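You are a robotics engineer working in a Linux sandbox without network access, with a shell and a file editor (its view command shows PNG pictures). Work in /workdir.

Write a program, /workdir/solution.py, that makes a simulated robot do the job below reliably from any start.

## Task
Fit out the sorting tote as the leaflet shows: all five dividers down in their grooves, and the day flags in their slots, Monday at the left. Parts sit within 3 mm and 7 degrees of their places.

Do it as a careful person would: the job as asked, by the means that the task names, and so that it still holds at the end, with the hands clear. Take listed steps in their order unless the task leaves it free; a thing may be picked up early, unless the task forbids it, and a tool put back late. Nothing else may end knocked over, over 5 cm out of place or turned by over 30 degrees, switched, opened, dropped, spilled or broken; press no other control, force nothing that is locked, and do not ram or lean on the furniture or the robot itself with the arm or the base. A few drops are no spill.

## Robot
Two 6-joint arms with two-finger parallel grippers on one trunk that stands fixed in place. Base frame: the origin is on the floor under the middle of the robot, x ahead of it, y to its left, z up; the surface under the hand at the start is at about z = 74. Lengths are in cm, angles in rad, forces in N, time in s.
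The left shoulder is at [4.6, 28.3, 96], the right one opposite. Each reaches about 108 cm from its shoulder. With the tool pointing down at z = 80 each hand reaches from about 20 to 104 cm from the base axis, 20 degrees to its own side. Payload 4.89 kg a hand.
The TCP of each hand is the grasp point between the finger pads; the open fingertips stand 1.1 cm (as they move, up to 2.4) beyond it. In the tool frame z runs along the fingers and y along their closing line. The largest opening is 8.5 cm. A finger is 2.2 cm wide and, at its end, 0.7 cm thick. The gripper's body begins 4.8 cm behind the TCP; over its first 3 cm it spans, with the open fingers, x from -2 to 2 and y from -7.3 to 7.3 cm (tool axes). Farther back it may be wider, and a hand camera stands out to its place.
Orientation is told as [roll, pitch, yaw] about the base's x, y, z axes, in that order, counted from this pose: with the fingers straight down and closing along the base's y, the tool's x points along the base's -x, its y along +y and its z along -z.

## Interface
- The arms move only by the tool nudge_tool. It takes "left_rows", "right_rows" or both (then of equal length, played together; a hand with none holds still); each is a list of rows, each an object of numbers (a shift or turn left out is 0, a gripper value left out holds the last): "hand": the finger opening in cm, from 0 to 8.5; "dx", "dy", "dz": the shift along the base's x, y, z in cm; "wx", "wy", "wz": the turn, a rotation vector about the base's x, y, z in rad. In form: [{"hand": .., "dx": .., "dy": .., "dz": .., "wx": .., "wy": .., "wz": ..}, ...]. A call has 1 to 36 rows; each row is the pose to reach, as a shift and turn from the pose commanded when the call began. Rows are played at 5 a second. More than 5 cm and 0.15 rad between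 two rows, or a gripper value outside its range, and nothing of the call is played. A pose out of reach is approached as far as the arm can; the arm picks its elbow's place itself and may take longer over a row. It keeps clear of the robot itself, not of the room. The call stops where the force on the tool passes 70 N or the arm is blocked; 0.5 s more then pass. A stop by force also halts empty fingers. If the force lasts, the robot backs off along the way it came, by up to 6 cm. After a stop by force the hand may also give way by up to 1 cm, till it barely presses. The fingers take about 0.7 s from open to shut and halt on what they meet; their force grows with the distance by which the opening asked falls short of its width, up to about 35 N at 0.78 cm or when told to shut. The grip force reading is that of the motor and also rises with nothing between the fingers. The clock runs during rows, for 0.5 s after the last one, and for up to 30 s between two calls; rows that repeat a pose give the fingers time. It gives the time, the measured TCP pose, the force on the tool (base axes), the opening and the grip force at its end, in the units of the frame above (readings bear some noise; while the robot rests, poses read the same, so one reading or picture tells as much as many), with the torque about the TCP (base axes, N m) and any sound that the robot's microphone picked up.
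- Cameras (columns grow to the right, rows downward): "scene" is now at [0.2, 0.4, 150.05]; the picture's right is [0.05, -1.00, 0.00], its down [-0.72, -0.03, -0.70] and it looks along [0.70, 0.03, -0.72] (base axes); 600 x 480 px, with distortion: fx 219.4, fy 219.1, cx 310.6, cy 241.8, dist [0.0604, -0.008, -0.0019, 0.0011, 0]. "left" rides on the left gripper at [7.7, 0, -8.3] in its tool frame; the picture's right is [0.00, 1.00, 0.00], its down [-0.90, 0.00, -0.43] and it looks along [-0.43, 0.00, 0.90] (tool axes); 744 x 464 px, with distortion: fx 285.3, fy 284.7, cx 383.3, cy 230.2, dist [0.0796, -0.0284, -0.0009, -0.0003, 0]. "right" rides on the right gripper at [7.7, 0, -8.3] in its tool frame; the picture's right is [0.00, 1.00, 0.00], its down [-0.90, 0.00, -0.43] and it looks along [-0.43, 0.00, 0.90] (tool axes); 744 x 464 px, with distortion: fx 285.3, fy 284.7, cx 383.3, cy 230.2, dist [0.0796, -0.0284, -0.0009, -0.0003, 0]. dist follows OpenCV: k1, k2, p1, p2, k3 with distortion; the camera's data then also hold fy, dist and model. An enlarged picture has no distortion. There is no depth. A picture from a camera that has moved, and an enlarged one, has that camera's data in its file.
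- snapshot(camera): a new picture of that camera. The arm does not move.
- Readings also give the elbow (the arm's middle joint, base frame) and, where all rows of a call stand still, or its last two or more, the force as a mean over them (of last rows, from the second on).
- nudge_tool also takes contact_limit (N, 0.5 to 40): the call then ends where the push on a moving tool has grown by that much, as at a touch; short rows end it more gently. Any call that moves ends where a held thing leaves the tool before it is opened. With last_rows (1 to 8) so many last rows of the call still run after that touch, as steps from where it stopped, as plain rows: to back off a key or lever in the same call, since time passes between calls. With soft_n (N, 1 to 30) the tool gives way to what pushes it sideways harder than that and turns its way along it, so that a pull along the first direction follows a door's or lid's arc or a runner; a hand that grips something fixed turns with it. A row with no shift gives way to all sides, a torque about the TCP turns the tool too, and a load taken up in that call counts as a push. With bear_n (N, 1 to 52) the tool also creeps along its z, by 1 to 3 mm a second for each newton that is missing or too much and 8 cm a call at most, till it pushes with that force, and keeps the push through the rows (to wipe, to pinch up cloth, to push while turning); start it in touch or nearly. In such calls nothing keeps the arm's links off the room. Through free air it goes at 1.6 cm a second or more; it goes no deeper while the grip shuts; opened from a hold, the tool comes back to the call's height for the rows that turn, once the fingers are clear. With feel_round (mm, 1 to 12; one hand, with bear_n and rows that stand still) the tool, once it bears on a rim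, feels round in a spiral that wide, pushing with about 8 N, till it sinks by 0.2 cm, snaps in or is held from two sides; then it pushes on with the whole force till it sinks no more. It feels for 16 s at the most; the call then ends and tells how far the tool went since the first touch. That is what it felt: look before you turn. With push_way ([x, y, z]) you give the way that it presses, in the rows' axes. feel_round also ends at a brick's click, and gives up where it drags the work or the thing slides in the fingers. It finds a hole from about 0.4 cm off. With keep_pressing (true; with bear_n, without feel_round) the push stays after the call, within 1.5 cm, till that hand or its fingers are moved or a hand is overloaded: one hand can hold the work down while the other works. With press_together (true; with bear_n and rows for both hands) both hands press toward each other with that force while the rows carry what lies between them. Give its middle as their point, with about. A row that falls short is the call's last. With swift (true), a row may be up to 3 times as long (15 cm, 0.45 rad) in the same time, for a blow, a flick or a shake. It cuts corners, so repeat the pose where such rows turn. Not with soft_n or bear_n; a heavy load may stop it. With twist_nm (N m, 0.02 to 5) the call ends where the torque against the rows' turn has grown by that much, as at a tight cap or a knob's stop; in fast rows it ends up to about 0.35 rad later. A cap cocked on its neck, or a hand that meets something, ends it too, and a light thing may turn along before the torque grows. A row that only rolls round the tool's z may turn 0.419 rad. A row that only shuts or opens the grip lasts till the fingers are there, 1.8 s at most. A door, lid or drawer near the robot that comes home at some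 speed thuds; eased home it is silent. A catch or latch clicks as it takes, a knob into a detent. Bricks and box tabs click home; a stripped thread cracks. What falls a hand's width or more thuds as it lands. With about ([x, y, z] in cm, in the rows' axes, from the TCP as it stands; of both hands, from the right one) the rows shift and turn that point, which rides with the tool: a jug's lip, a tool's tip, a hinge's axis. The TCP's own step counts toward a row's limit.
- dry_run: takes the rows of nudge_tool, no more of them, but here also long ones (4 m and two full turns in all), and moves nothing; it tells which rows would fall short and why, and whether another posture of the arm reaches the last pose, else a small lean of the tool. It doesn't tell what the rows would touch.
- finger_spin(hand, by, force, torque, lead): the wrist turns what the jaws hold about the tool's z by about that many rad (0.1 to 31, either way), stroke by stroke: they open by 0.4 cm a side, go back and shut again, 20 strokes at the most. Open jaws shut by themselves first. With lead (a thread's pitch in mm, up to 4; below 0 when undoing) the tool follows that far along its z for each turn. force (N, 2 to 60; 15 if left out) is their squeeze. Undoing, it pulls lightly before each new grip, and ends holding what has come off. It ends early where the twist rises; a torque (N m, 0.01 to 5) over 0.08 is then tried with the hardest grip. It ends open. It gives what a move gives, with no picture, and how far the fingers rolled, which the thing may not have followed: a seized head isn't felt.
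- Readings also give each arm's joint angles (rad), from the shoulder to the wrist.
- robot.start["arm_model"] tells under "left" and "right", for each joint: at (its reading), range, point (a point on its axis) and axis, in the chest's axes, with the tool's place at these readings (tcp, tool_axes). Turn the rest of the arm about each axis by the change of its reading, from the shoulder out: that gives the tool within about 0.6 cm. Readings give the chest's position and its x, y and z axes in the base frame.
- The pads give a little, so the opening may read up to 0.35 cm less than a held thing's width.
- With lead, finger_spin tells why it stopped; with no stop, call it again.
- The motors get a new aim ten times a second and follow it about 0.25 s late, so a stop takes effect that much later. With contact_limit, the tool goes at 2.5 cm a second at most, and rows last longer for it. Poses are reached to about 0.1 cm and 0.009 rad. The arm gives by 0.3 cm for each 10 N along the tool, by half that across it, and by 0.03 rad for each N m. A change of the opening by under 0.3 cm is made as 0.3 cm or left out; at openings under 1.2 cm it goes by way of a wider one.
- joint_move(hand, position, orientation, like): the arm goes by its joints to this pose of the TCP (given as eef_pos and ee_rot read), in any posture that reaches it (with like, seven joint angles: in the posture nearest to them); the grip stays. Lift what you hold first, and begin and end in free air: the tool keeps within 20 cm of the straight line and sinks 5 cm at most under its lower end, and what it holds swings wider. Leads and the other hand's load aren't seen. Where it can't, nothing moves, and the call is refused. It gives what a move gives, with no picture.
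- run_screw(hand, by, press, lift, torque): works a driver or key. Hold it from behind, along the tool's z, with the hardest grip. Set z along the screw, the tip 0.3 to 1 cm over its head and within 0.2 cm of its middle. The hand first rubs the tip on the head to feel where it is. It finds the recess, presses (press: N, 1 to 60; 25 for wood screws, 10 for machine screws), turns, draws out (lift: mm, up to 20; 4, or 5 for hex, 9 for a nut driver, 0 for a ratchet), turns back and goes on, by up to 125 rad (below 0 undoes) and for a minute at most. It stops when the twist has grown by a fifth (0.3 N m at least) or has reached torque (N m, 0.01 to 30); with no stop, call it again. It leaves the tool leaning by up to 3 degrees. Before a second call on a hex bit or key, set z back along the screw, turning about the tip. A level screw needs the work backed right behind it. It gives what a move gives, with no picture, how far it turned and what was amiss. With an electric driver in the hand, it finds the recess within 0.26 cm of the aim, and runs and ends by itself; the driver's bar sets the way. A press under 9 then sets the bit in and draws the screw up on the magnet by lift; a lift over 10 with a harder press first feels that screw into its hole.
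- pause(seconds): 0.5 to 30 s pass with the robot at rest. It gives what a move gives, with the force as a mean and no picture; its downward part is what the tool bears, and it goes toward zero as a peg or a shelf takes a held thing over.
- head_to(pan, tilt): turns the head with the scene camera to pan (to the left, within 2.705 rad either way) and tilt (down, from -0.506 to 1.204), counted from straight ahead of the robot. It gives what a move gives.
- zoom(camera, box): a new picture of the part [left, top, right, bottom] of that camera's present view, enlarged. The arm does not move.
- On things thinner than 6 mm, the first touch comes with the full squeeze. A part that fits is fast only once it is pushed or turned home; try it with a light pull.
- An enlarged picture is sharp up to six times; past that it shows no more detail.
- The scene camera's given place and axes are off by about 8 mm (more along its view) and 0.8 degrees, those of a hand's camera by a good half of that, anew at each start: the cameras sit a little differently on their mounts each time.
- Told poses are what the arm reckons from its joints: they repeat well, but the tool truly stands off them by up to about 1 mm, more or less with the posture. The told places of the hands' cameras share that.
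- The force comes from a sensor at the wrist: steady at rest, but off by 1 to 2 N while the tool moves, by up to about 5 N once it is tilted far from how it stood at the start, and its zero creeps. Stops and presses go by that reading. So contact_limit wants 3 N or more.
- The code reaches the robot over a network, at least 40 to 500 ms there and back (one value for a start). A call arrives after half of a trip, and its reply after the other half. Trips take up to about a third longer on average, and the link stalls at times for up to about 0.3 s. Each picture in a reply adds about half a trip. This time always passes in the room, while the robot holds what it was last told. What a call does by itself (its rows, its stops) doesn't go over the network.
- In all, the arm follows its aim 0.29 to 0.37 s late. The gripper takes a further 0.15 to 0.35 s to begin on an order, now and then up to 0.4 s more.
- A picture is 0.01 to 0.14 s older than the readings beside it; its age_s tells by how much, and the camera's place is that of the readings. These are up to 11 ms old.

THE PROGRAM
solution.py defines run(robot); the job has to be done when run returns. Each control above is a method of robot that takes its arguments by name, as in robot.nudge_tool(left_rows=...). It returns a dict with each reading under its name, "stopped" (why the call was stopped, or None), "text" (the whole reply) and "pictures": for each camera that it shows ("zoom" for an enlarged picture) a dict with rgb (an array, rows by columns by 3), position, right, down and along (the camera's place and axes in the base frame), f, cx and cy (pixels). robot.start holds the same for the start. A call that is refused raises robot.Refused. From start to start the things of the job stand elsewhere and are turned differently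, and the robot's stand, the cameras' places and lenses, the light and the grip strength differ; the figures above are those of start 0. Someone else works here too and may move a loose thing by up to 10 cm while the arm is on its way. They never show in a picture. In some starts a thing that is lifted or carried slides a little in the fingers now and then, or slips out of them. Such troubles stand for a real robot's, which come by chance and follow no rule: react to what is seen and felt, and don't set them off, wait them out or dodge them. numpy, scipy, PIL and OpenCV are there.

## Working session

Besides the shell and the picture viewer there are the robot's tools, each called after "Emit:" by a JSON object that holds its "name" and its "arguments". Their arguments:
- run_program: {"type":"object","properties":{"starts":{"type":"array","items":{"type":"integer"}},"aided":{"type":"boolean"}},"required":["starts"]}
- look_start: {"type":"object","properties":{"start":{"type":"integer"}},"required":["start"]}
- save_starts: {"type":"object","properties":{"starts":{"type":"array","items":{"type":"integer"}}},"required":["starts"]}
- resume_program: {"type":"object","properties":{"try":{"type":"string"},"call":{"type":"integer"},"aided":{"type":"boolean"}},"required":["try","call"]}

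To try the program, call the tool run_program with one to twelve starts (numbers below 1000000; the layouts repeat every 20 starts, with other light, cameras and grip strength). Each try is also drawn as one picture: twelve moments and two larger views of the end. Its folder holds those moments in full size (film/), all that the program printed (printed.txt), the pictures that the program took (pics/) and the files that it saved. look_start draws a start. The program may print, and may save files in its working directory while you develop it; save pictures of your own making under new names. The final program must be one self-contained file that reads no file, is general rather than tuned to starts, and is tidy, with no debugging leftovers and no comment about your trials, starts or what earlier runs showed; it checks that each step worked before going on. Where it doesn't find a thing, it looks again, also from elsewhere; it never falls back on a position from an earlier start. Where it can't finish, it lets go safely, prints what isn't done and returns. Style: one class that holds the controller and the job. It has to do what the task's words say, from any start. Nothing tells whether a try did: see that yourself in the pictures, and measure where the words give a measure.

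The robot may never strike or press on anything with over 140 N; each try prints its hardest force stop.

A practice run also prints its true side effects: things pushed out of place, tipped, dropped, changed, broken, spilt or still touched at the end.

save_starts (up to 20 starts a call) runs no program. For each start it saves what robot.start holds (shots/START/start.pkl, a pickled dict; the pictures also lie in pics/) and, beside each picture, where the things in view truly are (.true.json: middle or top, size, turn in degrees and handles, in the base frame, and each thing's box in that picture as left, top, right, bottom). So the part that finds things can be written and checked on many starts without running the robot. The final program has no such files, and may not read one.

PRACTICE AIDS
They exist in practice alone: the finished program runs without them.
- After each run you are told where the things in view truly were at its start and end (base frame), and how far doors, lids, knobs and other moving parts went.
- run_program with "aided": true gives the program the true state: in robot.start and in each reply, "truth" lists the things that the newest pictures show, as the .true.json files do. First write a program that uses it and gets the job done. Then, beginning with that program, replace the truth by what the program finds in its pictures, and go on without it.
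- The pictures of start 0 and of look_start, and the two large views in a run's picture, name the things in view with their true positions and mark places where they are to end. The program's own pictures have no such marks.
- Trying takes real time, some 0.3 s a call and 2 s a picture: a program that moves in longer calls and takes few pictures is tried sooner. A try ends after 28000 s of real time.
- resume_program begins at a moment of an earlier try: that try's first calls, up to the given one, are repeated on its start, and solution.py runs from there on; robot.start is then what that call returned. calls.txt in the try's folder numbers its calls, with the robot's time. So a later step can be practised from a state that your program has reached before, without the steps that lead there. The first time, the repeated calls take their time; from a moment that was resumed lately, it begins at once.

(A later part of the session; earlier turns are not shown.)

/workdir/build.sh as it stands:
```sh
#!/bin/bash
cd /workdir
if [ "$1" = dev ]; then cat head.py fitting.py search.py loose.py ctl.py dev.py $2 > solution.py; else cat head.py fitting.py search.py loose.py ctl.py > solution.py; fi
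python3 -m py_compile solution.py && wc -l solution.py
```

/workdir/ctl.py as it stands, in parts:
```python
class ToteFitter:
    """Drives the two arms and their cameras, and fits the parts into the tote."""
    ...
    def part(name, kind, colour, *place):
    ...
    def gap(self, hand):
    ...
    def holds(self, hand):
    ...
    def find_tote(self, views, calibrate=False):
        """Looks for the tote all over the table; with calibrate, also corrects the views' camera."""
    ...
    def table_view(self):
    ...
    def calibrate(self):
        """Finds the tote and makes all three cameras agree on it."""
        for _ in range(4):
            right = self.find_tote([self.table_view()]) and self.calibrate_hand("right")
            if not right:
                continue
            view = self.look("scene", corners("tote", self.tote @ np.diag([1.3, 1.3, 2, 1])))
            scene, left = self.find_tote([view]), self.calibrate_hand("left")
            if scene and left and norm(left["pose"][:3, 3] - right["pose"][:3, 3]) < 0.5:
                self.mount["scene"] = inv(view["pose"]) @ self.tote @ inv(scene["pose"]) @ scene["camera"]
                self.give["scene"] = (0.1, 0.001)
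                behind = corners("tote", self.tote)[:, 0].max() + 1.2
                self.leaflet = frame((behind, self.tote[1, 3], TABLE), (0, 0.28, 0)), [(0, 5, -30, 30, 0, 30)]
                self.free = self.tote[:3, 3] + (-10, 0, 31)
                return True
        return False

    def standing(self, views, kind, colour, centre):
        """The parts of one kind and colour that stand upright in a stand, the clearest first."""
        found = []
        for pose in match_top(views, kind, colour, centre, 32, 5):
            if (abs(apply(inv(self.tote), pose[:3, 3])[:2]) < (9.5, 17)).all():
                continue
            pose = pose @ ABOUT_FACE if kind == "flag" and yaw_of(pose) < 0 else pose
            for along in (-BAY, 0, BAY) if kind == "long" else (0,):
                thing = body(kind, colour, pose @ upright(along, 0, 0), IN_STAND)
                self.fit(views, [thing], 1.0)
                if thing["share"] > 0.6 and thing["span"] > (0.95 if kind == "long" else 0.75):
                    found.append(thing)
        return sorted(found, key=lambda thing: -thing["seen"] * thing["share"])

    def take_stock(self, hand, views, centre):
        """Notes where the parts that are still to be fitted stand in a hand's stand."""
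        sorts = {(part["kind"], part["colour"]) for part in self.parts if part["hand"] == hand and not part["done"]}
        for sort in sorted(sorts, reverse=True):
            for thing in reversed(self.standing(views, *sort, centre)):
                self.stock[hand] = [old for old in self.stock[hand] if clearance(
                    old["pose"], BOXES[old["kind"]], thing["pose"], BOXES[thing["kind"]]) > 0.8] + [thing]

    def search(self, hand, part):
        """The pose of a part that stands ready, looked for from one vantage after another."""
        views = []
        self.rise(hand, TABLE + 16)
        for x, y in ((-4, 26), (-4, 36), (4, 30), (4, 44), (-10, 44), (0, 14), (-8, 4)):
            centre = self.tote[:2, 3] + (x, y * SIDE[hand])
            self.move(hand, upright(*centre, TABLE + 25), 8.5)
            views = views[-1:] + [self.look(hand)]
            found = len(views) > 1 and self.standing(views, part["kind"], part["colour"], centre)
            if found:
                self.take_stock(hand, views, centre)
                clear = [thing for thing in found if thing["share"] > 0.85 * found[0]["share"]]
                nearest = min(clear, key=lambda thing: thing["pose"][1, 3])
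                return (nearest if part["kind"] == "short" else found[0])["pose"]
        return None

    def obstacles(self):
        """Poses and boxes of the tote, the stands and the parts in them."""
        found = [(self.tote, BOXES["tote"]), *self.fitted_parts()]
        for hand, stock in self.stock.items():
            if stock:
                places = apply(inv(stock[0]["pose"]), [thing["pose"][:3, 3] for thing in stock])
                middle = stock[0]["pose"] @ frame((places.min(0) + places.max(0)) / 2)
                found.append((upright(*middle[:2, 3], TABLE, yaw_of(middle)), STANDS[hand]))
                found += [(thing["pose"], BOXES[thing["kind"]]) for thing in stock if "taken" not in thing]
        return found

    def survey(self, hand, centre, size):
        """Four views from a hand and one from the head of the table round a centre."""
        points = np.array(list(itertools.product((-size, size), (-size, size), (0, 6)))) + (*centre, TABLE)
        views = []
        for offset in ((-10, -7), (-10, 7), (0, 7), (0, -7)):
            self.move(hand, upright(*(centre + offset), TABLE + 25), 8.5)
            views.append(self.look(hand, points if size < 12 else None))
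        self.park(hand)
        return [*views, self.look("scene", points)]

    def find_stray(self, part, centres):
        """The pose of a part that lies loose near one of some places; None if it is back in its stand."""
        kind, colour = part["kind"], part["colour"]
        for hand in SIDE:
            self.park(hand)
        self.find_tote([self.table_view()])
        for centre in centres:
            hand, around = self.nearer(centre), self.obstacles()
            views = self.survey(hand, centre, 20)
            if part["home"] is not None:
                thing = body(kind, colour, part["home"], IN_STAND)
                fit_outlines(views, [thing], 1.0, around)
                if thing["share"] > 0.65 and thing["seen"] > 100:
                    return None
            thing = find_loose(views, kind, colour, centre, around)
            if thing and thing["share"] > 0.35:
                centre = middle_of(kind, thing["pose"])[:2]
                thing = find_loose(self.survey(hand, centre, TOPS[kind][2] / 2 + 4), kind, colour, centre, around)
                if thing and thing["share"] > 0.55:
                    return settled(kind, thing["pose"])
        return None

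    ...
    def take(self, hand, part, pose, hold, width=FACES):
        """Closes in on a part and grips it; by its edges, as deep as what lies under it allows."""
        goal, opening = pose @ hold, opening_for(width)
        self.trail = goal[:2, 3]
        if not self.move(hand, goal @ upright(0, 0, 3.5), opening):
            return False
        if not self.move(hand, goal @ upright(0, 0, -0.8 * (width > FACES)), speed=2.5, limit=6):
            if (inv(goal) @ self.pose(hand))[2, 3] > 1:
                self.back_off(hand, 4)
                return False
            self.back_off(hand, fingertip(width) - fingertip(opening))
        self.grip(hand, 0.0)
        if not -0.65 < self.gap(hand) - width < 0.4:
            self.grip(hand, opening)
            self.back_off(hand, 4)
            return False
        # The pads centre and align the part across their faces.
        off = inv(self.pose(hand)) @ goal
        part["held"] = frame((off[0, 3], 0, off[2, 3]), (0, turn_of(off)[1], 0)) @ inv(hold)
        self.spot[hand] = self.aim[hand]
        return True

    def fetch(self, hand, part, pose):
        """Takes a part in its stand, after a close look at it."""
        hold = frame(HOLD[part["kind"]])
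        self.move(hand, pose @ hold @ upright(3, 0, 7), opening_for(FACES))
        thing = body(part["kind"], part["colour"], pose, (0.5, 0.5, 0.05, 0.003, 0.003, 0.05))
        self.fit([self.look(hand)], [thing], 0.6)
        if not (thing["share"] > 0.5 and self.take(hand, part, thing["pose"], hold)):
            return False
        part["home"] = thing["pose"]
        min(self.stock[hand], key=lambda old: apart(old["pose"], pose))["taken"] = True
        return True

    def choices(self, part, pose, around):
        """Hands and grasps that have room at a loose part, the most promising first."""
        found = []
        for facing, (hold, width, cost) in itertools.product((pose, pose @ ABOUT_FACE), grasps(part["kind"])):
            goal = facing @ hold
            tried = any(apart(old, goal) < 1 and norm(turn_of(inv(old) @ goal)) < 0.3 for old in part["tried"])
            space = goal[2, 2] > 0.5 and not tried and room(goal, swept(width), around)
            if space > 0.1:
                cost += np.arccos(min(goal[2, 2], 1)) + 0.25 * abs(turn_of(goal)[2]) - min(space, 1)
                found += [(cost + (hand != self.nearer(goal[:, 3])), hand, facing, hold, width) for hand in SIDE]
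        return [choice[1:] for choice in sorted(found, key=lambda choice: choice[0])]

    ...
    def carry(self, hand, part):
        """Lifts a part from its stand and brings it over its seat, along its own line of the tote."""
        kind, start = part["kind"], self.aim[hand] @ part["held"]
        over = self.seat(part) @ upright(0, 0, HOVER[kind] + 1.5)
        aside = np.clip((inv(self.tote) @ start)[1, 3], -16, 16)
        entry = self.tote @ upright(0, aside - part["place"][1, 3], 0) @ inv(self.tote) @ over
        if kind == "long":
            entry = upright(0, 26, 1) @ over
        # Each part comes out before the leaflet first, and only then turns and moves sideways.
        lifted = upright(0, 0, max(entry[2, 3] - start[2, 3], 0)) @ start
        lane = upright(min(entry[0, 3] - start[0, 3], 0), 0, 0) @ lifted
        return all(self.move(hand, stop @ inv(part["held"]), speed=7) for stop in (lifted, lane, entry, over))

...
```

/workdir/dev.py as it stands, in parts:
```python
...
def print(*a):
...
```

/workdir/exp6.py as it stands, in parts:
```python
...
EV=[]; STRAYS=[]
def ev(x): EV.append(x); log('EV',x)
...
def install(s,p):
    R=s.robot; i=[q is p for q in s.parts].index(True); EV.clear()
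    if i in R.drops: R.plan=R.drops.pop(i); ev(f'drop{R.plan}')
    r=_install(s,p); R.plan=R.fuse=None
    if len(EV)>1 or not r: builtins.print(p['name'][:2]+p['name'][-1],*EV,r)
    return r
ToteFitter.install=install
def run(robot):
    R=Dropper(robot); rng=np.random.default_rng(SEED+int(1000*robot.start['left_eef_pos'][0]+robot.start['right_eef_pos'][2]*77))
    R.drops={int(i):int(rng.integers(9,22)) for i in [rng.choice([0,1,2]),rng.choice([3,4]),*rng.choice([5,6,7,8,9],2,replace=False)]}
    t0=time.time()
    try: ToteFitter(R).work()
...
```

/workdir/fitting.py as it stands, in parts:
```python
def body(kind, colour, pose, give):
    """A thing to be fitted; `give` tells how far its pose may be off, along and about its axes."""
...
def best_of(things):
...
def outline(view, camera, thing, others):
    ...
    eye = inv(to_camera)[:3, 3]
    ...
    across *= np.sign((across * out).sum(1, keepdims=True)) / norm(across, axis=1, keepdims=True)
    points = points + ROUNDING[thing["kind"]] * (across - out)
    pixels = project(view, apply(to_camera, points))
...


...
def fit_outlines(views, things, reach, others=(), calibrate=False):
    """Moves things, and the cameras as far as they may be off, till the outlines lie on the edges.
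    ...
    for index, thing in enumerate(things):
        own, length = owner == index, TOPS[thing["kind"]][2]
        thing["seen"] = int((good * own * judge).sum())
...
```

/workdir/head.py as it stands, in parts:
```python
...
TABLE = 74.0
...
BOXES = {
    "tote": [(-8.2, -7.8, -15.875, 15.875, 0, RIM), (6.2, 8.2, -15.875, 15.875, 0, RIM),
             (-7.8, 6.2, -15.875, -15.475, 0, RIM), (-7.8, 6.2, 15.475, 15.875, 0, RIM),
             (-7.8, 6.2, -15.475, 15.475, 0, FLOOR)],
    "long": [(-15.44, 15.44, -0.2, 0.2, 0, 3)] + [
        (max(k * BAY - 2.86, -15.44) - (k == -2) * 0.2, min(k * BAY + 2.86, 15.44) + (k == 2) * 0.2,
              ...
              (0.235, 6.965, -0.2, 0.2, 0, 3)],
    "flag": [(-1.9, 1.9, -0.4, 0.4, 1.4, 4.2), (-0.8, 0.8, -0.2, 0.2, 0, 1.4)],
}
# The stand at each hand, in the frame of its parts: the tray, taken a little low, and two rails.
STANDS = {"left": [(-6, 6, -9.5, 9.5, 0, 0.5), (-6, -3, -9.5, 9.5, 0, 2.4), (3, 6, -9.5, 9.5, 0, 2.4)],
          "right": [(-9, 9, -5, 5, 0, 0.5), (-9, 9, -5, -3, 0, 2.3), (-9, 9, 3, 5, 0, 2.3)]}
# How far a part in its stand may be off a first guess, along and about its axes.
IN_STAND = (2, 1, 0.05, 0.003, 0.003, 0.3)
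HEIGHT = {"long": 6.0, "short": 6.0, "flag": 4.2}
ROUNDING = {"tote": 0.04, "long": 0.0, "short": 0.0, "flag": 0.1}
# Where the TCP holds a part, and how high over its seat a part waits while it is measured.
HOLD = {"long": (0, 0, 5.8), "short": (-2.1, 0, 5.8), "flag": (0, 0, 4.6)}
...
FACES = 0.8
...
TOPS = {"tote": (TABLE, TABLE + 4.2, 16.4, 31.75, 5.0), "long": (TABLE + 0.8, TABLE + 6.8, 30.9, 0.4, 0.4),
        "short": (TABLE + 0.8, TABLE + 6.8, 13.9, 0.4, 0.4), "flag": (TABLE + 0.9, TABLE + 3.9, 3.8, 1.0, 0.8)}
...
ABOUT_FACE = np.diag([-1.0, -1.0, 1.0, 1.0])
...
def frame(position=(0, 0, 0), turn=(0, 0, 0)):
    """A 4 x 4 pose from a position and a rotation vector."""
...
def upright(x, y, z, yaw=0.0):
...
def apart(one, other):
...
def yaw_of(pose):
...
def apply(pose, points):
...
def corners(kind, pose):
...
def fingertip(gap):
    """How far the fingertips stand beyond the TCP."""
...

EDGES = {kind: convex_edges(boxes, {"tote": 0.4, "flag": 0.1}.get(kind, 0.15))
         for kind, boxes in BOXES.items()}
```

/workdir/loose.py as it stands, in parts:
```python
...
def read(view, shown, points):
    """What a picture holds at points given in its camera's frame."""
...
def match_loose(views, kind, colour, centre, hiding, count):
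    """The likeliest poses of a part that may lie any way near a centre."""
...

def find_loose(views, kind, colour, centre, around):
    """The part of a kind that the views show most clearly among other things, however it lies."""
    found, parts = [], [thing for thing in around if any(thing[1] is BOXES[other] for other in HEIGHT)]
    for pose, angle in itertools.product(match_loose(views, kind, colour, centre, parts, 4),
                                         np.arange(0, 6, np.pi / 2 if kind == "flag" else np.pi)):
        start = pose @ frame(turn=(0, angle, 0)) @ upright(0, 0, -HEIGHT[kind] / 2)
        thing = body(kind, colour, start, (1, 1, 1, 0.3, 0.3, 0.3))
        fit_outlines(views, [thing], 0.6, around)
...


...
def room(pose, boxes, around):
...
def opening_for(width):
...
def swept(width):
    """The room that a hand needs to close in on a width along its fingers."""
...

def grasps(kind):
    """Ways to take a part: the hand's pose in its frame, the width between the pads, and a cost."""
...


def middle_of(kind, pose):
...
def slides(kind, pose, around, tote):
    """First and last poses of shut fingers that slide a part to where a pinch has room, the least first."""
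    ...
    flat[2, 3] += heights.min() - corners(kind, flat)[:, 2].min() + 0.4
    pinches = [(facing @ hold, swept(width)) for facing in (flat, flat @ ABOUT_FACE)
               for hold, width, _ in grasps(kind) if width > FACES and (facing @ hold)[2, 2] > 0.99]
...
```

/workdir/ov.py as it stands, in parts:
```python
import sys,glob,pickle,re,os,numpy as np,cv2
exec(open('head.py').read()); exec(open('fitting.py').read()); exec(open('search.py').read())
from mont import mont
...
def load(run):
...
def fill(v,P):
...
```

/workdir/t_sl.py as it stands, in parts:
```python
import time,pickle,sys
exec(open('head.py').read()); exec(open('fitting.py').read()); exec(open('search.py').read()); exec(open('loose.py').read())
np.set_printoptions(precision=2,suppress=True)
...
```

View /workdir/v/m.jpg

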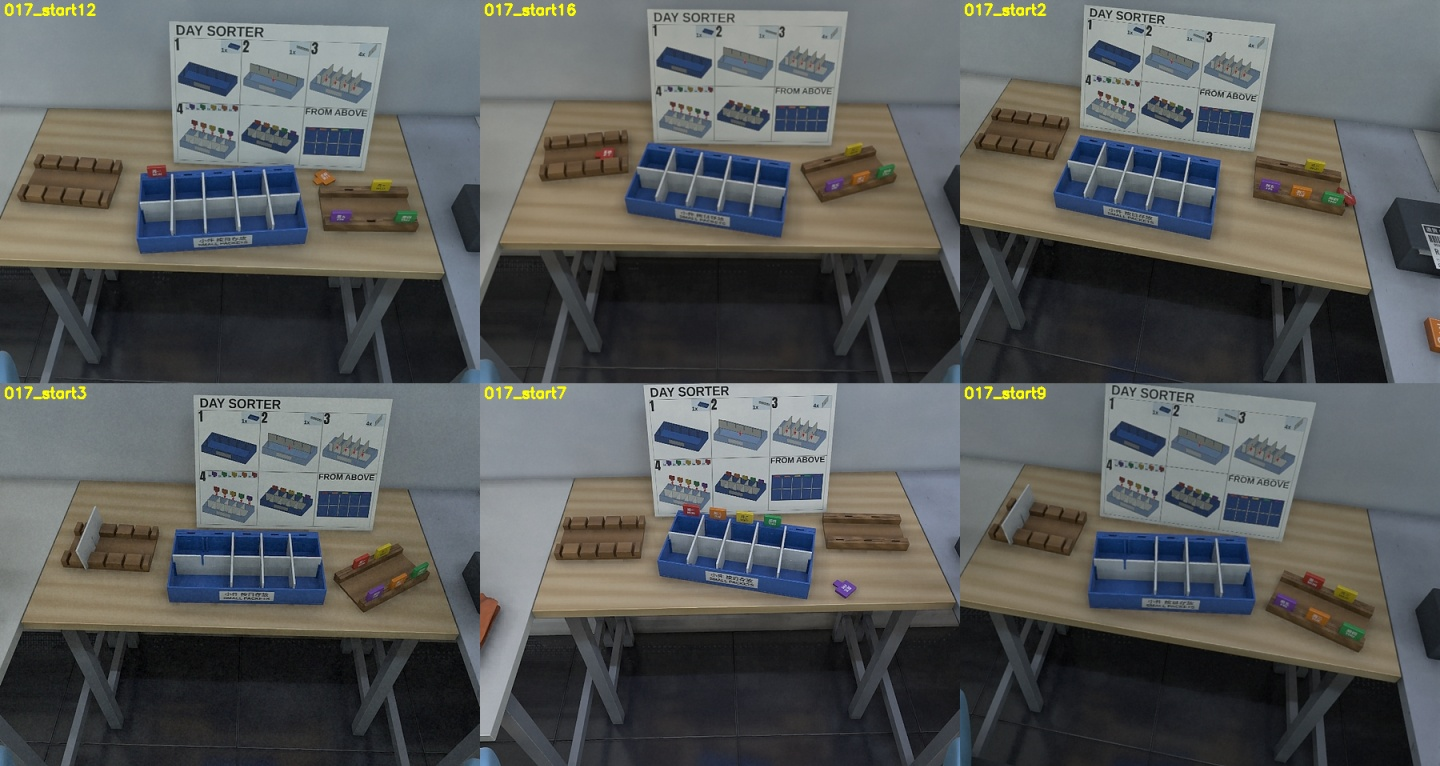

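```bash
cd /workdir; python3 - <<'E'
s=open('head.py').read()
s=s.replace('''    "flag": [(-1.9, 1.9, -0.4, 0.4, 1.4, 4.2), (-0.8, 0.8, -0.2, 0.2, 0, 1.4)],
''','''    "flag": [(-1.9, 1.9, -0.4, 0.4, 1.4, 4.2), (-0.8, 0.8, -0.2, 0.2, 0, 1.4)],
    "leaflet": [(-21, 21, -0.3, 0, 0, 29.7)],
''')
s=s.replace('ROUNDING = {"tote": 0.04, "long": 0.0, "short": 0.0, "flag": 0.1}','ROUNDING = {"tote": 0.04, "flag": 0.1}')
s=s.replace('{"tote": 0.4, "flag": 0.1}.get(kind, 0.15)','{"tote": 0.4, "leaflet": 0.4, "flag": 0.1}.get(kind, 0.15)')
open('head.py','w').write(s)
s=open('fitting.py').read()
s=s.replace('ROUNDING[thing["kind"]] *','ROUNDING.get(thing["kind"], 0) *')
s=s.replace('own, length = owner == index, TOPS[thing["kind"]][2]','own, length = owner == index, np.ptp(EDGES[thing["kind"]][0][:, 0])')
open('fitting.py','w').write(s)
E
cat > t_leaf.py <<'E'
from ov import *
import json,time
np.set_printoptions(precision=2,suppress=True)
for r in sorted(glob.glob('runs/01[0257]_*')):
    if not os.path.exists(r+'/fits.pkl'): continue
    F,P=load(r); st=r.split('start')[1]
    T=json.load(open(f'shots/{st}/pics/000_scene.true.json')) if os.path.exists(f'shots/{st}/pics/000_scene.true.json') else []
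    L=[t for t in T if t['name']=='leaflet']
    fs=[f for f in F[5:] if len(f['views'])==1 and f['views'][0]['camera']=='scene' and f['after'][0]['kind']=='tote' and f['views'][0]['give'][0]<.5]
    if not fs or not L: continue
    f=fs[-1]; v=fill(f['views'][0],P); tote=f['after'][0]['pose']; t0=time.time()
    found=[]
    for x,y in itertools.product((12,15),range(-12,13,4)):
        t=body('leaflet','grey',upright(tote[0,3]+x,tote[1,3]+y,TABLE,np.pi/2)@frame(turn=(.31,0,0)),(3,2,.03,.003,.02,.06))
        fit_outlines([v],[t],2.5,[(tote,BOXES['tote'])]); found.append(t)
    b=best_of(found); L=L[0]
    print(r[5:],b['pose'][:3,3]-(L['centre'][0]-7.75,L['centre'][1],74),round(np.degrees(yaw_of(b['pose']))-180-L['yaw'],1),b['seen'],round(b['share'],2),sorted([t['seen'] for t in found])[::-1][:6],round(time.time()-t0,1))
E
python3 t_leaf.py
```

```text
Traceback (most recent call last):
  File "/workdir/t_leaf.py", line 8, in <module>
    L=[t for t in T if t['name']=='leaflet']
                       ~^^^^^^^^
TypeError: string indices must be integers, not 'str'
```

```bash
cd /workdir; sed -i "s/    L=\[t for t in T if/    T=T if isinstance(T,list) else T['things']\n    L=[t for t in T if/" t_leaf.py; python3 t_leaf.py
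```

```text
015_start1 [0.1  0.22 0.55] -1.0 95 0.28 [95, 91, 90, 74, 48, 42] 0.6
015_start12 [0.07 0.15 0.68] 1.5 119 0.35 [119, 119, 97, 97, 55, 55] 0.6
015_start16 [ 9.25  1.27 -0.29] 0.7 21 0.12 [21, 18, 18, 13, 13, 12] 0.5
015_start18 [ 0.22 -0.23  0.23] 0.3 105 0.3 [105, 78, 60, 59, 56, 56] 0.6
015_start3 [ 0.09 -0.11  0.47] 0.3 156 0.42 [156, 106, 103, 101, 94, 91] 0.7
015_start7 [ 0.36 -0.01  0.03] 0.0 124 0.46 [124, 97, 72, 71, 70, 69] 0.6
017_start12 [0.17 0.18 0.41] 1.2 137 0.39 [137, 137, 99, 88, 71, 70] 0.7
017_start16 [ 0.34  0.03 -0.27] -1.5 150 0.41 [150, 100, 99, 84, 83, 77] 0.7
017_start2 [ 0.41  0.02 -0.29] 1.3 158 0.43 [158, 106, 101, 94, 94, 93] 0.7
017_start3 [-0.35 -0.22  0.5 ] 2.2 128 0.35 [128, 92, 92, 91, 86, 79] 0.6
017_start7 [ 0.36 -0.02 -0.04] -0.0 111 0.4 [111, 67, 59, 58, 58, 53] 0.6
017_start9 [ 0.19 -0.02 -0.11] 0.2 148 0.42 [148, 148, 94, 87, 84, 79] 0.6
```

```bash
cd /workdir; python3 - <<'E'
def rep(f,*pairs):
    s=open(f).read()
    for a,b in pairs:
        assert s.count(a)==1,(f,a,s.count(a))
        s=s.replace(a,b)
    open(f,'w').write(s)
rep('head.py',('IN_STAND = (2, 1, 0.05, 0.003, 0.003, 0.3)','IN_STAND = (2, 1, 0.05, 0.04, 0.003, 0.3)'))
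rep('loose.py',
('''def find_loose(views, kind, colour, centre, around):''','''def find_loose(views, kind, colour, centre, around, *guesses):'''),
('''    for pose, angle in itertools.product(match_loose(views, kind, colour, centre, parts, 4),
                                         np.arange(0, 6, np.pi / 2 if kind == "flag" else np.pi)):
        start = pose @ frame(turn=(0, angle, 0)) @ upright(0, 0, -HEIGHT[kind] / 2)
''','''    starts = [pose @ frame(turn=(0, angle, 0)) @ upright(0, 0, -HEIGHT[kind] / 2)
              for pose in match_loose(views, kind, colour, centre, parts, 4)
              for angle in np.arange(0, 6, np.pi / 2 if kind == "flag" else np.pi)]
    for start in (*guesses, *starts):
'''),
('''def grasps(kind):''','''def closing(width):
    """The same with the room between the pads, where nothing but the part may be."""
    half, tip = opening_for(width) / 2, -fingertip(opening_for(width))
    return np.r_[swept(width), [(-1.2, 1.2, -half, half, tip, tip + 4)]]


def grasps(kind):'''),
('pinches = [(facing @ hold, swept(width))','pinches = [(facing @ hold, closing(width))'))
rep('ctl.py',
('room(goal, swept(width), around)','room(goal, closing(width), around)'),
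('''        if not -0.65 < self.gap(hand) - width < 0.4:''','''        thickness = width if width > FACES else 2 * BOXES[part["kind"]][0][3]
        if not (self.holds(hand) and -0.65 < self.gap(hand) - thickness < 0.25):'''),
('''                behind = corners("tote", self.tote)[:, 0].max() + 1.2
                self.leaflet = frame((behind, self.tote[1, 3], TABLE), (0, 0.28, 0)), [(0, 5, -30, 30, 0, 30)]
''',''),
('''            if (abs(apply(inv(self.tote), pose[:3, 3])[:2]) < (9.5, 17)).all():''',
 '''            if (abs(apply(inv(self.tote), pose[:3, 3])[:2]) < (9.5, 17)).all() or apart(pose, self.tote) > 52:'''),
('''    def survey(self''','''    def find_leaflet(self, view):
        """Pose and box of the leaflet; where it does not show, of all the room that it may take up."""
        behind, middle = corners("tote", self.tote)[:, 0].max() + 1.2, self.tote[1, 3]
        poses = [upright(behind + x, middle + y, TABLE, np.pi / 2) @ frame(turn=(0.31, 0, 0))
                 for x in (0, 3) for y in (0, -4, 4, -8, 8, -12, 12)]
        found = [body("leaflet", "grey", pose, (3, 2, 0.03, 0.003, 0.02, 0.06)) for pose in poses]
        for thing in found:
            fit_outlines([view], [thing], 2.5, self.obstacles())
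        if best_of(found)["seen"] > 70:
            return best_of(found)["pose"], [(-21.5, 21.5, -5, 0.3, -1, 30)]
        return poses[0], [(-30, 30, -5, 0, 0, 30)]

    def survey(self'''),
('''        self.find_tote([self.table_view()])
        for centre in centres:''','''        view = self.table_view()
        self.find_tote([view])
        self.leaflet = self.find_leaflet(view)
        for centre in centres:'''),
('''                thing = find_loose(self.survey(hand, centre, TOPS[kind][2] / 2 + 4), kind, colour, centre, around)
''','''                views = self.survey(hand, centre, TOPS[kind][2] / 2 + 4)
                thing = find_loose(views, kind, colour, centre, around, thing["pose"])
'''),
('''                return (nearest if part["kind"] == "short" else found[0])["pose"]
        return None''','''                return (nearest if part["kind"] == "short" else found[0])["pose"]
        for thing in self.stock[hand]:
            thing["gone"] |= (thing["kind"], thing["colour"]) == (part["kind"], part["colour"])
        return None'''),
('''BOXES[thing["kind"]]) > 0.8] + [thing]''','''BOXES[thing["kind"]]) > 0.8] + [dict(thing, gone=False)]'''),
('''if "taken" not in thing]''','''if not thing["gone"]]'''),
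('''["taken"] = True''','''["gone"] = True'''),
('entry = upright(0, 26, 1) @ over','entry = upright(-2.5, 26, 1) @ over'))
E
cat > t_roll.py <<'E'
from ov import *
import time
np.set_printoptions(precision=3,suppress=True)
R={'long':[],'short':[],'flag':[]}; fp=[]
for r in sys.argv[1:]:
    F,P=load(r)
    for i,f in enumerate(F):
        b=f['before'][0]
        if len(f['views'])==2 and len(f['before'])==1 and b['give'][0]==2 and f['after'][0]['seen']>40:
            V=[fill(v,P) for v in f['views']]; t=body(b['kind'],b['colour'],b['pose'],IN_STAND); fit_outlines(V,[t],1.,f['others']); a=f['after'][0]
            ok=lambda t:t['share']>.6 and t['span']>(.95 if t['kind']=='long' else .75)
            roll=Rotation.from_matrix(t['pose'][:3,:3]).as_euler('xyz')[0]
            if ok(t) and ok(a): R[t['kind']].append((roll,t['share']-a['share'],norm(apply(t['pose'],HOLD[t['kind']])-apply(a['pose'],HOLD[t['kind']]))))
            elif ok(t)!=ok(a): print(r[5:],i,t['kind'],t['colour'],t['pose'][:3,3],round(roll,3),round(a['share'],2),'->',round(t['share'],2),t['seen'])
for k,v in R.items(): v=np.array(v); print(k,len(v),v.mean(0),v.std(0),abs(v).max(0))
E
python3 t_roll.py runs/017_start{9,3,12,7,2}
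```

```text
017_start9 78 short grey [67.575 40.533 74.783] -0.11 0.53 -> 0.87 420
017_start9 81 short grey [67.575 40.533 74.783] -0.11 0.53 -> 0.87 420
017_start9 85 short grey [67.6   40.49  74.804] -0.11 0.51 -> 0.84 399
017_start9 87 short grey [67.6   40.49  74.804] -0.11 0.51 -> 0.84 399
017_start9 90 short grey [67.606 40.513 74.808] -0.108 0.49 -> 0.86 400
017_start9 92 short grey [67.624 40.523 74.775] -0.108 0.41 -> 0.94 485
017_start9 94 short grey [67.601 40.488 74.766] -0.11 0.42 -> 0.87 488
017_start9 98 short grey [67.59  40.433 74.779] -0.111 0.38 -> 0.8 337
017_start9 101 short grey [67.563 40.517 74.812] -0.109 0.46 -> 0.79 360
017_start9 160 short grey [67.587 40.543 74.806] -0.108 0.51 -> 0.86 390
017_start9 162 short grey [67.594 40.533 74.771] -0.11 0.44 -> 0.96 492
017_start9 164 short grey [67.596 40.517 74.768] -0.109 0.44 -> 0.89 500
017_start9 168 short grey [67.596 40.48  74.78 ] -0.11 0.39 -> 0.81 340
017_start9 171 short grey [67.548 40.526 74.799] -0.109 0.43 -> 0.75 341
017_start9 222 short grey [67.602 40.503 74.797] -0.108 0.5 -> 0.84 385
017_start9 224 short grey [67.581 40.499 74.772] -0.111 0.43 -> 0.93 481
017_start9 226 short grey [67.577 40.479 74.765] -0.111 0.43 -> 0.87 487
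017_start9 230 short grey [67.584 40.432 74.785] -0.112 0.39 -> 0.83 348
017_start9 233 short grey [67.581 40.484 74.787] -0.11 0.46 -> 0.77 349
017_start9 285 short grey [67.607 40.543 74.787] -0.108 0.51 -> 0.85 401
017_start9 287 short grey [67.579 40.535 74.77 ] -0.11 0.44 -> 0.94 498
017_start9 289 short grey [67.592 40.501 74.776] -0.11 0.43 -> 0.88 492
017_start9 293 short grey [67.619 40.466 74.781] -0.11 0.38 -> 0.81 340
017_start9 296 short grey [67.54  40.511 74.777] -0.109 0.43 -> 0.75 340
017_start9 347 short grey [67.598 40.529 74.796] -0.108 0.52 -> 0.85 397
017_start9 349 short grey [67.567 40.527 74.77 ] -0.11 0.43 -> 0.95 494
017_start9 351 short grey [67.568 40.499 74.764] -0.11 0.44 -> 0.86 485
017_start9 355 short grey [67.592 40.436 74.781] -0.111 0.38 -> 0.79 331
017_start9 358 short grey [67.54  40.496 74.804] -0.109 0.43 -> 0.77 350
017_start9 418 short grey [67.578 40.545 74.8  ] -0.108 0.51 -> 0.84 386
017_start9 420 short grey [67.584 40.525 74.765] -0.11 0.44 -> 0.95 491
017_start9 422 short grey [67.587 40.499 74.757] -0.11 0.44 -> 0.88 497
017_start9 426 short grey [67.589 40.478 74.782] -0.111 0.39 -> 0.82 340
017_start9 429 short grey [67.549 40.514 74.783] -0.11 0.45 -> 0.76 341
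017_start9 489 short grey [67.607 40.542 74.797] -0.107 0.51 -> 0.85 389
017_start9 491 short grey [67.613 40.527 74.767] -0.11 0.44 -> 0.95 490
017_start9 493 short grey [67.6   40.494 74.776] -0.11 0.43 -> 0.88 497
017_start9 497 short grey [67.608 40.47  74.786] -0.11 0.39 -> 0.82 343
017_start9 500 short grey [67.548 40.527 74.803] -0.11 0.45 -> 0.78 356
017_start9 552 short grey [67.574 40.537 74.806] -0.108 0.51 -> 0.85 394
017_start9 554 short grey [67.601 40.529 74.771] -0.109 0.41 -> 0.94 488
017_start9 556 short grey [67.583 40.504 74.762] -0.109 0.42 -> 0.87 490
017_start9 560 short grey [67.577 40.471 74.787] -0.111 0.39 -> 0.81 341
017_start9 563 short grey [67.554 40.517 74.802] -0.11 0.44 -> 0.76 347
017_start3 95 short grey [70.261 33.303 74.758] -0.112 0.46 -> 0.88 499
017_start3 99 short grey [70.293 33.285 74.779] -0.112 0.39 -> 0.78 379
017_start3 102 short grey [70.301 33.304 74.775] -0.109 0.45 -> 0.76 389
017_start3 103 short grey [70.286 33.354 74.785] -0.104 0.57 -> 0.74 442
017_start3 157 short grey [70.276 33.303 74.761] -0.112 0.47 -> 0.87 496
017_start3 160 short grey [70.296 33.273 74.779] -0.112 0.39 -> 0.78 374
017_start3 164 short grey [70.262 33.328 74.788] -0.108 0.44 -> 0.75 379
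017_start3 165 short grey [70.266 33.378 74.797] -0.105 0.56 -> 0.74 436
017_start3 225 short grey [70.291 33.331 74.77 ] -0.112 0.53 -> 0.94 528
017_start3 227 short grey [70.278 33.323 74.769] -0.112 0.46 -> 0.88 502
017_start3 230 short grey [70.281 33.26  74.775] -0.112 0.39 -> 0.79 380
017_start3 233 short grey [70.273 33.326 74.79 ] -0.11 0.48 -> 0.74 379
017_start3 235 short grey [70.281 33.418 74.777] -0.106 0.57 -> 0.73 432
017_start3 305 short grey [70.249 33.325 74.757] -0.112 0.45 -> 0.87 493
017_start3 308 short grey [70.271 33.287 74.785] -0.112 0.38 -> 0.79 378
017_start3 311 short grey [70.273 33.319 74.797] -0.109 0.44 -> 0.75 383
017_start3 312 short grey [70.253 33.355 74.787] -0.106 0.55 -> 0.72 428
017_start3 380 short grey [70.266 33.333 74.747] -0.113 0.53 -> 0.92 515
017_start3 382 short grey [70.261 33.319 74.755] -0.112 0.44 -> 0.85 484
017_start3 385 short grey [70.266 33.281 74.783] -0.112 0.4 -> 0.79 377
017_start3 388 short grey [70.261 33.319 74.783] -0.108 0.45 -> 0.76 388
017_start3 390 short grey [70.242 33.356 74.779] -0.105 0.57 -> 0.75 444
017_start3 428 short grey [70.264 33.31  74.742] -0.112 0.45 -> 0.89 506
017_start3 431 short grey [70.267 33.298 74.79 ] -0.112 0.39 -> 0.79 380
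017_start3 435 short grey [70.263 33.325 74.787] -0.108 0.46 -> 0.76 386
017_start3 437 short grey [70.235 33.341 74.784] -0.106 0.55 -> 0.73 434
017_start3 507 short grey [70.255 33.307 74.764] -0.111 0.46 -> 0.88 498
017_start3 510 short grey [70.282 33.3   74.797] -0.111 0.38 -> 0.77 371
017_start3 514 short grey [70.276 33.342 74.78 ] -0.108 0.46 -> 0.74 379
017_start3 516 short grey [70.241 33.362 74.781] -0.106 0.57 -> 0.73 430
017_start3 578 short grey [70.263 33.279 74.759] -0.113 0.46 -> 0.87 495
017_start3 581 short grey [70.307 33.269 74.783] -0.113 0.39 -> 0.79 380
017_start3 584 short grey [70.29  33.318 74.778] -0.109 0.47 -> 0.76 387
017_start3 586 short grey [70.268 33.368 74.784] -0.105 0.57 -> 0.73 435
017_start2 181 short grey [62.877 27.125 74.836] 0.114 0.55 -> 0.67 409
long 10 [0.002 0.001 0.002] [0.001 0.002 0.002] [0.003 0.003 0.004]
short 109 [-0.003  0.003  0.014] [0.012 0.017 0.037] [0.052 0.106 0.18 ]
flag 44 [-0.019  0.011  0.069] [0.012 0.02  0.135] [0.036 0.095 0.782]
```

```bash
cd /workdir; sed -i "s/            elif ok(t)!=ok(a): print/            if ok(t) and ok(a) and R[t['kind']][-1][2]>.12 or ok(a) and not ok(t) or ok(t) and not ok(a) and abs(roll)<.09: print/; s/t\['pose'\]\[:3,3\],round(roll,3)/a['pose'][:3,3],t['pose'][:3,3],round(roll,3)/" t_roll.py; python3 t_roll.py runs/017_start{12,7,2,16} runs/015_start{1,18} | cut -c1-150
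```

```text
017_start7 174 flag orange [ 50.02  -57.228  74.9  ] [ 50.037 -56.798  74.901] 0.011 0.75 -> 0.71 94
017_start7 187 flag orange [ 49.983 -57.912  74.9  ] [ 50.002 -57.629  74.898] 0.001 0.8 -> 0.84 85
017_start7 202 flag orange [ 49.983 -57.912  74.9  ] [ 50.002 -57.629  74.898] 0.001 0.8 -> 0.84 85
017_start2 132 short grey [69.166 33.445 74.772] [69.325 33.179 74.793] -0.049 0.63 -> 0.73 350
017_start2 136 short grey [69.166 33.445 74.772] [69.325 33.179 74.793] -0.049 0.63 -> 0.73 350
017_start2 167 short grey [69.204 33.433 74.77 ] [69.388 33.157 74.8  ] -0.052 0.7 -> 0.73 350
017_start2 170 short grey [69.204 33.433 74.77 ] [69.388 33.157 74.8  ] -0.052 0.7 -> 0.73 350
017_start2 229 flag orange [ 39.964 -47.119  74.901] [ 40.031 -46.343  74.901] -0.005 0.77 -> 0.86 100
015_start1 159 flag purple [ 53.97  -15.368  74.901] [ 54.045 -16.331  74.894] -0.027 0.4 -> 0.77 225
015_start1 204 flag purple [ 53.912 -16.661  74.895] [ 53.997 -16.512  74.867] -0.023 0.8 -> 0.85 249
015_start1 216 flag purple [ 53.885 -15.88   74.9  ] [ 54.168 -16.11   74.9  ] -0.082 0.54 -> 0.68 199
015_start1 220 flag purple [ 53.885 -15.88   74.9  ] [ 54.168 -16.11   74.9  ] -0.082 0.54 -> 0.68 199
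015_start18 180 flag green [ 60.268 -37.833  74.873] [ 60.704 -37.841  74.876] -0.047 0.7 -> 0.53 168
015_start18 187 flag green [ 60.267 -37.807  74.877] [ 60.687 -37.823  74.893] -0.051 0.69 -> 0.54 171
015_start18 197 flag green [ 60.267 -37.807  74.877] [ 60.687 -37.823  74.893] -0.051 0.69 -> 0.54 171
long 12 [0.001 0.    0.001] [0.001 0.001 0.001] [0.003 0.003 0.003]
short 148 [-0.002  0.003  0.009] [0.009 0.015 0.028] [0.052 0.106 0.18 ]
flag 87 [-0.02   0.019  0.052] [0.013 0.035 0.1  ] [0.049 0.143 0.782]
```

```bash
cd /workdir; python3 - <<'E'
def rep(f,*pairs):
    s=open(f).read()
    for a,b in pairs:
        assert s.count(a)>=1,(f,a,s.count(a))
        s=s.replace(a,b)
    open(f,'w').write(s)
rep('head.py',('''# How far a part in its stand may be off a first guess, along and about its axes.
IN_STAND = (2, 1, 0.05, 0.04, 0.003, 0.3)''','''# How far a part in its stand may be off a first guess, along and about its axes; dividers can lean.
IN_STAND = {kind: (2, 1, 0.05, lean, 0.003, 0.3) for kind, lean in (("long", 0.04), ("short", 0.04), ("flag", 0.003))}'''))
rep('ctl.py',('IN_STAND)','IN_STAND[kind])'))
E
cat > t_sl2.py <<'E'
from t_sl import *
import json
ims=[]
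for a in sys.argv[1:]:
    r,k=a.split(':'); d=pickle.load(open(f'runs/{r}/strays.pkl','rb'))[int(k)]; kind=d['part']['kind']
    L=[t for t in json.load(open(f"shots/{r.split('start')[1]}/pics/000_scene.true.json"))['things'] if t['name']=='leaflet'][0]
    leaf=(upright(L['centre'][0]-7.6,L['centre'][1],74,np.radians(L['yaw']+180))@frame(turn=(.31,0,0)),[(-21.5, 21.5, -5, 0.3, -1, 30)])
    around=[*d['around'],leaf,tab]; pose=d['pose']
    ch=[(w,round(room(f@h,closing(w),around),2)) for f in (pose,pose@ABOUT_FACE) for h,w,c in grasps(kind) if (f@h)[2,2]>.5 and room(f@h,closing(w),around)>.1]
    t=time.time(); s=next(slides(kind,d['pose'],around,d['tote'][:2,3]),None)
    print(a,ch[:5],round(time.time()-t,1),s and (s[0][:3,3]-middle_of(kind,d['pose']),s[1][:3,3]-s[0][:3,3],round(yaw_of(s[0]),1),round(yaw_of(s[1]),1)))
E
python3 t_sl2.py 017_start12:2 017_start16:5; f=runs/017_start7/log.txt; n=$(grep -n "EV drop14" $f | tail -1 | cut -d: -f1); tail -n +$n $f | grep -A0 -B5 "take purple flag = False" | cut -c1-180
```

```text
017_start12:2 [] 1.2 (array([-1.25,  0.22,  2.8 ]), array([-1.21, -1.03,  0.  ]), np.float64(-0.5), np.float64(0.5))
017_start16:5 [] 8.4 (array([0. , 0. , 2.8]), array([-2.47,  9.69,  0.  ]), np.float64(0.0), np.float64(0.0))
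  #587 t1136.7 r n8 d(0.00,-0.00,-9.68)  cl -> [68.19, -28.15, 84.33] [-0.001, 0.004, 0.717] F[-0.2, -0.1, -0.1] T[0.02, -0.03, -0.03] gap8.53  
> travel  = True 
  #588 t1138.0 r n3 d(-0.00,0.00,-4.50) 5.199999999999999 cl -> [68.19, -28.13, 79.78] [0.005, -0.004, 0.717] F[0.2, 0.6, 0.5] T[-0.09, 0.01, -0.03] gap5.24  
  #589 t1139.8 r n10 d(-0.00,-0.01,-4.29)  cl6 -> [68.19, -28.17, 78.33] [-0.002, -0.005, 0.717] F[0.3, 0.3, 0.4] T[-0.05, 0.04, -0.05] gap5.24 STOP  the force on the tool changed 
  #590 t1141.1 r n3 d(-0.02,-0.01,4.00)  cl -> [68.17, -28.16, 82.3] [0.0, -0.005, 0.717] F[0.4, 0.1, -0.4] T[-0.01, 0.04, -0.08] gap5.24  
> take purple flag = False held [0.03 0.00 -4.60 | 0.000 0.002 0.000]
--
  #622 t1198.4 r n8 d(-0.00,-0.01,-9.69)  cl -> [68.19, -28.11, 84.31] [0.004, -0.002, -2.422] F[0.5, -0.3, 0.4] T[0.03, 0.07, -0.05] gap8.53  
> travel  = True 
  #623 t1199.7 r n3 d(-0.01,-0.01,-4.50) 5.199999999999999 cl -> [68.11, -28.12, 79.85] [0.004, -0.002, -2.422] F[-0.4, 0.1, 0.4] T[-0.01, -0.05, -0.05] gap5.24  
  #624 t1201.5 r n10 d(0.01,-0.00,-4.31)  cl6 -> [68.12, -28.12, 78.32] [0.002, 0.002, -2.43] F[-0.7, 0.5, 1.3] T[-0.02, 0.01, -0.04] gap5.24 STOP  the force on the tool changed by
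  #625 t1202.8 r n3 d(-0.01,0.00,4.00)  cl -> [68.14, -28.13, 82.3] [-0.001, 0.002, -2.428] F[-0.1, 0.5, -0.6] T[-0.09, -0.04, -0.06] gap5.24  
> take purple flag = False held [0.03 0.00 -4.60 | 0.000 0.002 0.000]
```

```bash
cd /workdir; python3 - <<'E'
s=open('exp6.py').read()
s=s.replace('''def run(robot):''','''_fetch=ToteFitter.fetch
def fetch(s,h,p,pose):
    R=s.robot; i=[q is p for q in s.parts].index(True); what=R.moves.pop(i,None); a=R.rng.uniform(np.pi/2,3*np.pi/2); d=R.rng.uniform(1.5,9); d=(d*np.cos(a),d*np.sin(a),0)
    if what=='stand': ev(f'stand{d[0]:.0f},{d[1]:.0f}'); pose=upright(*d)@pose
    r=_fetch(s,h,p,pose)
    if what=='tote': ev(f'tote{d[0]:.0f},{d[1]:.0f}'); s.tote=upright(*d)@s.tote@upright(0,0,0,R.rng.uniform(-.1,.1))
    return r
ToteFitter.fetch=fetch
def run(robot):''')
s=s.replace('''    t0=time.time()
''','''    rest=rng.permutation([i for i in range(10) if i not in R.drops]); R.rng=rng; R.moves=dict(zip(map(int,rest),['stand','tote','stand','tote'])) if MOVES else {}
    t0=time.time()
''').replace('SEED=1','SEED=2; MOVES=True').replace("len(EV)>1 or not r","len(EV)>1 or not r")
open('exp6.py','w').write(s)
E
./build.sh dev exp6.py
```

```text
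1289 solution.py
```

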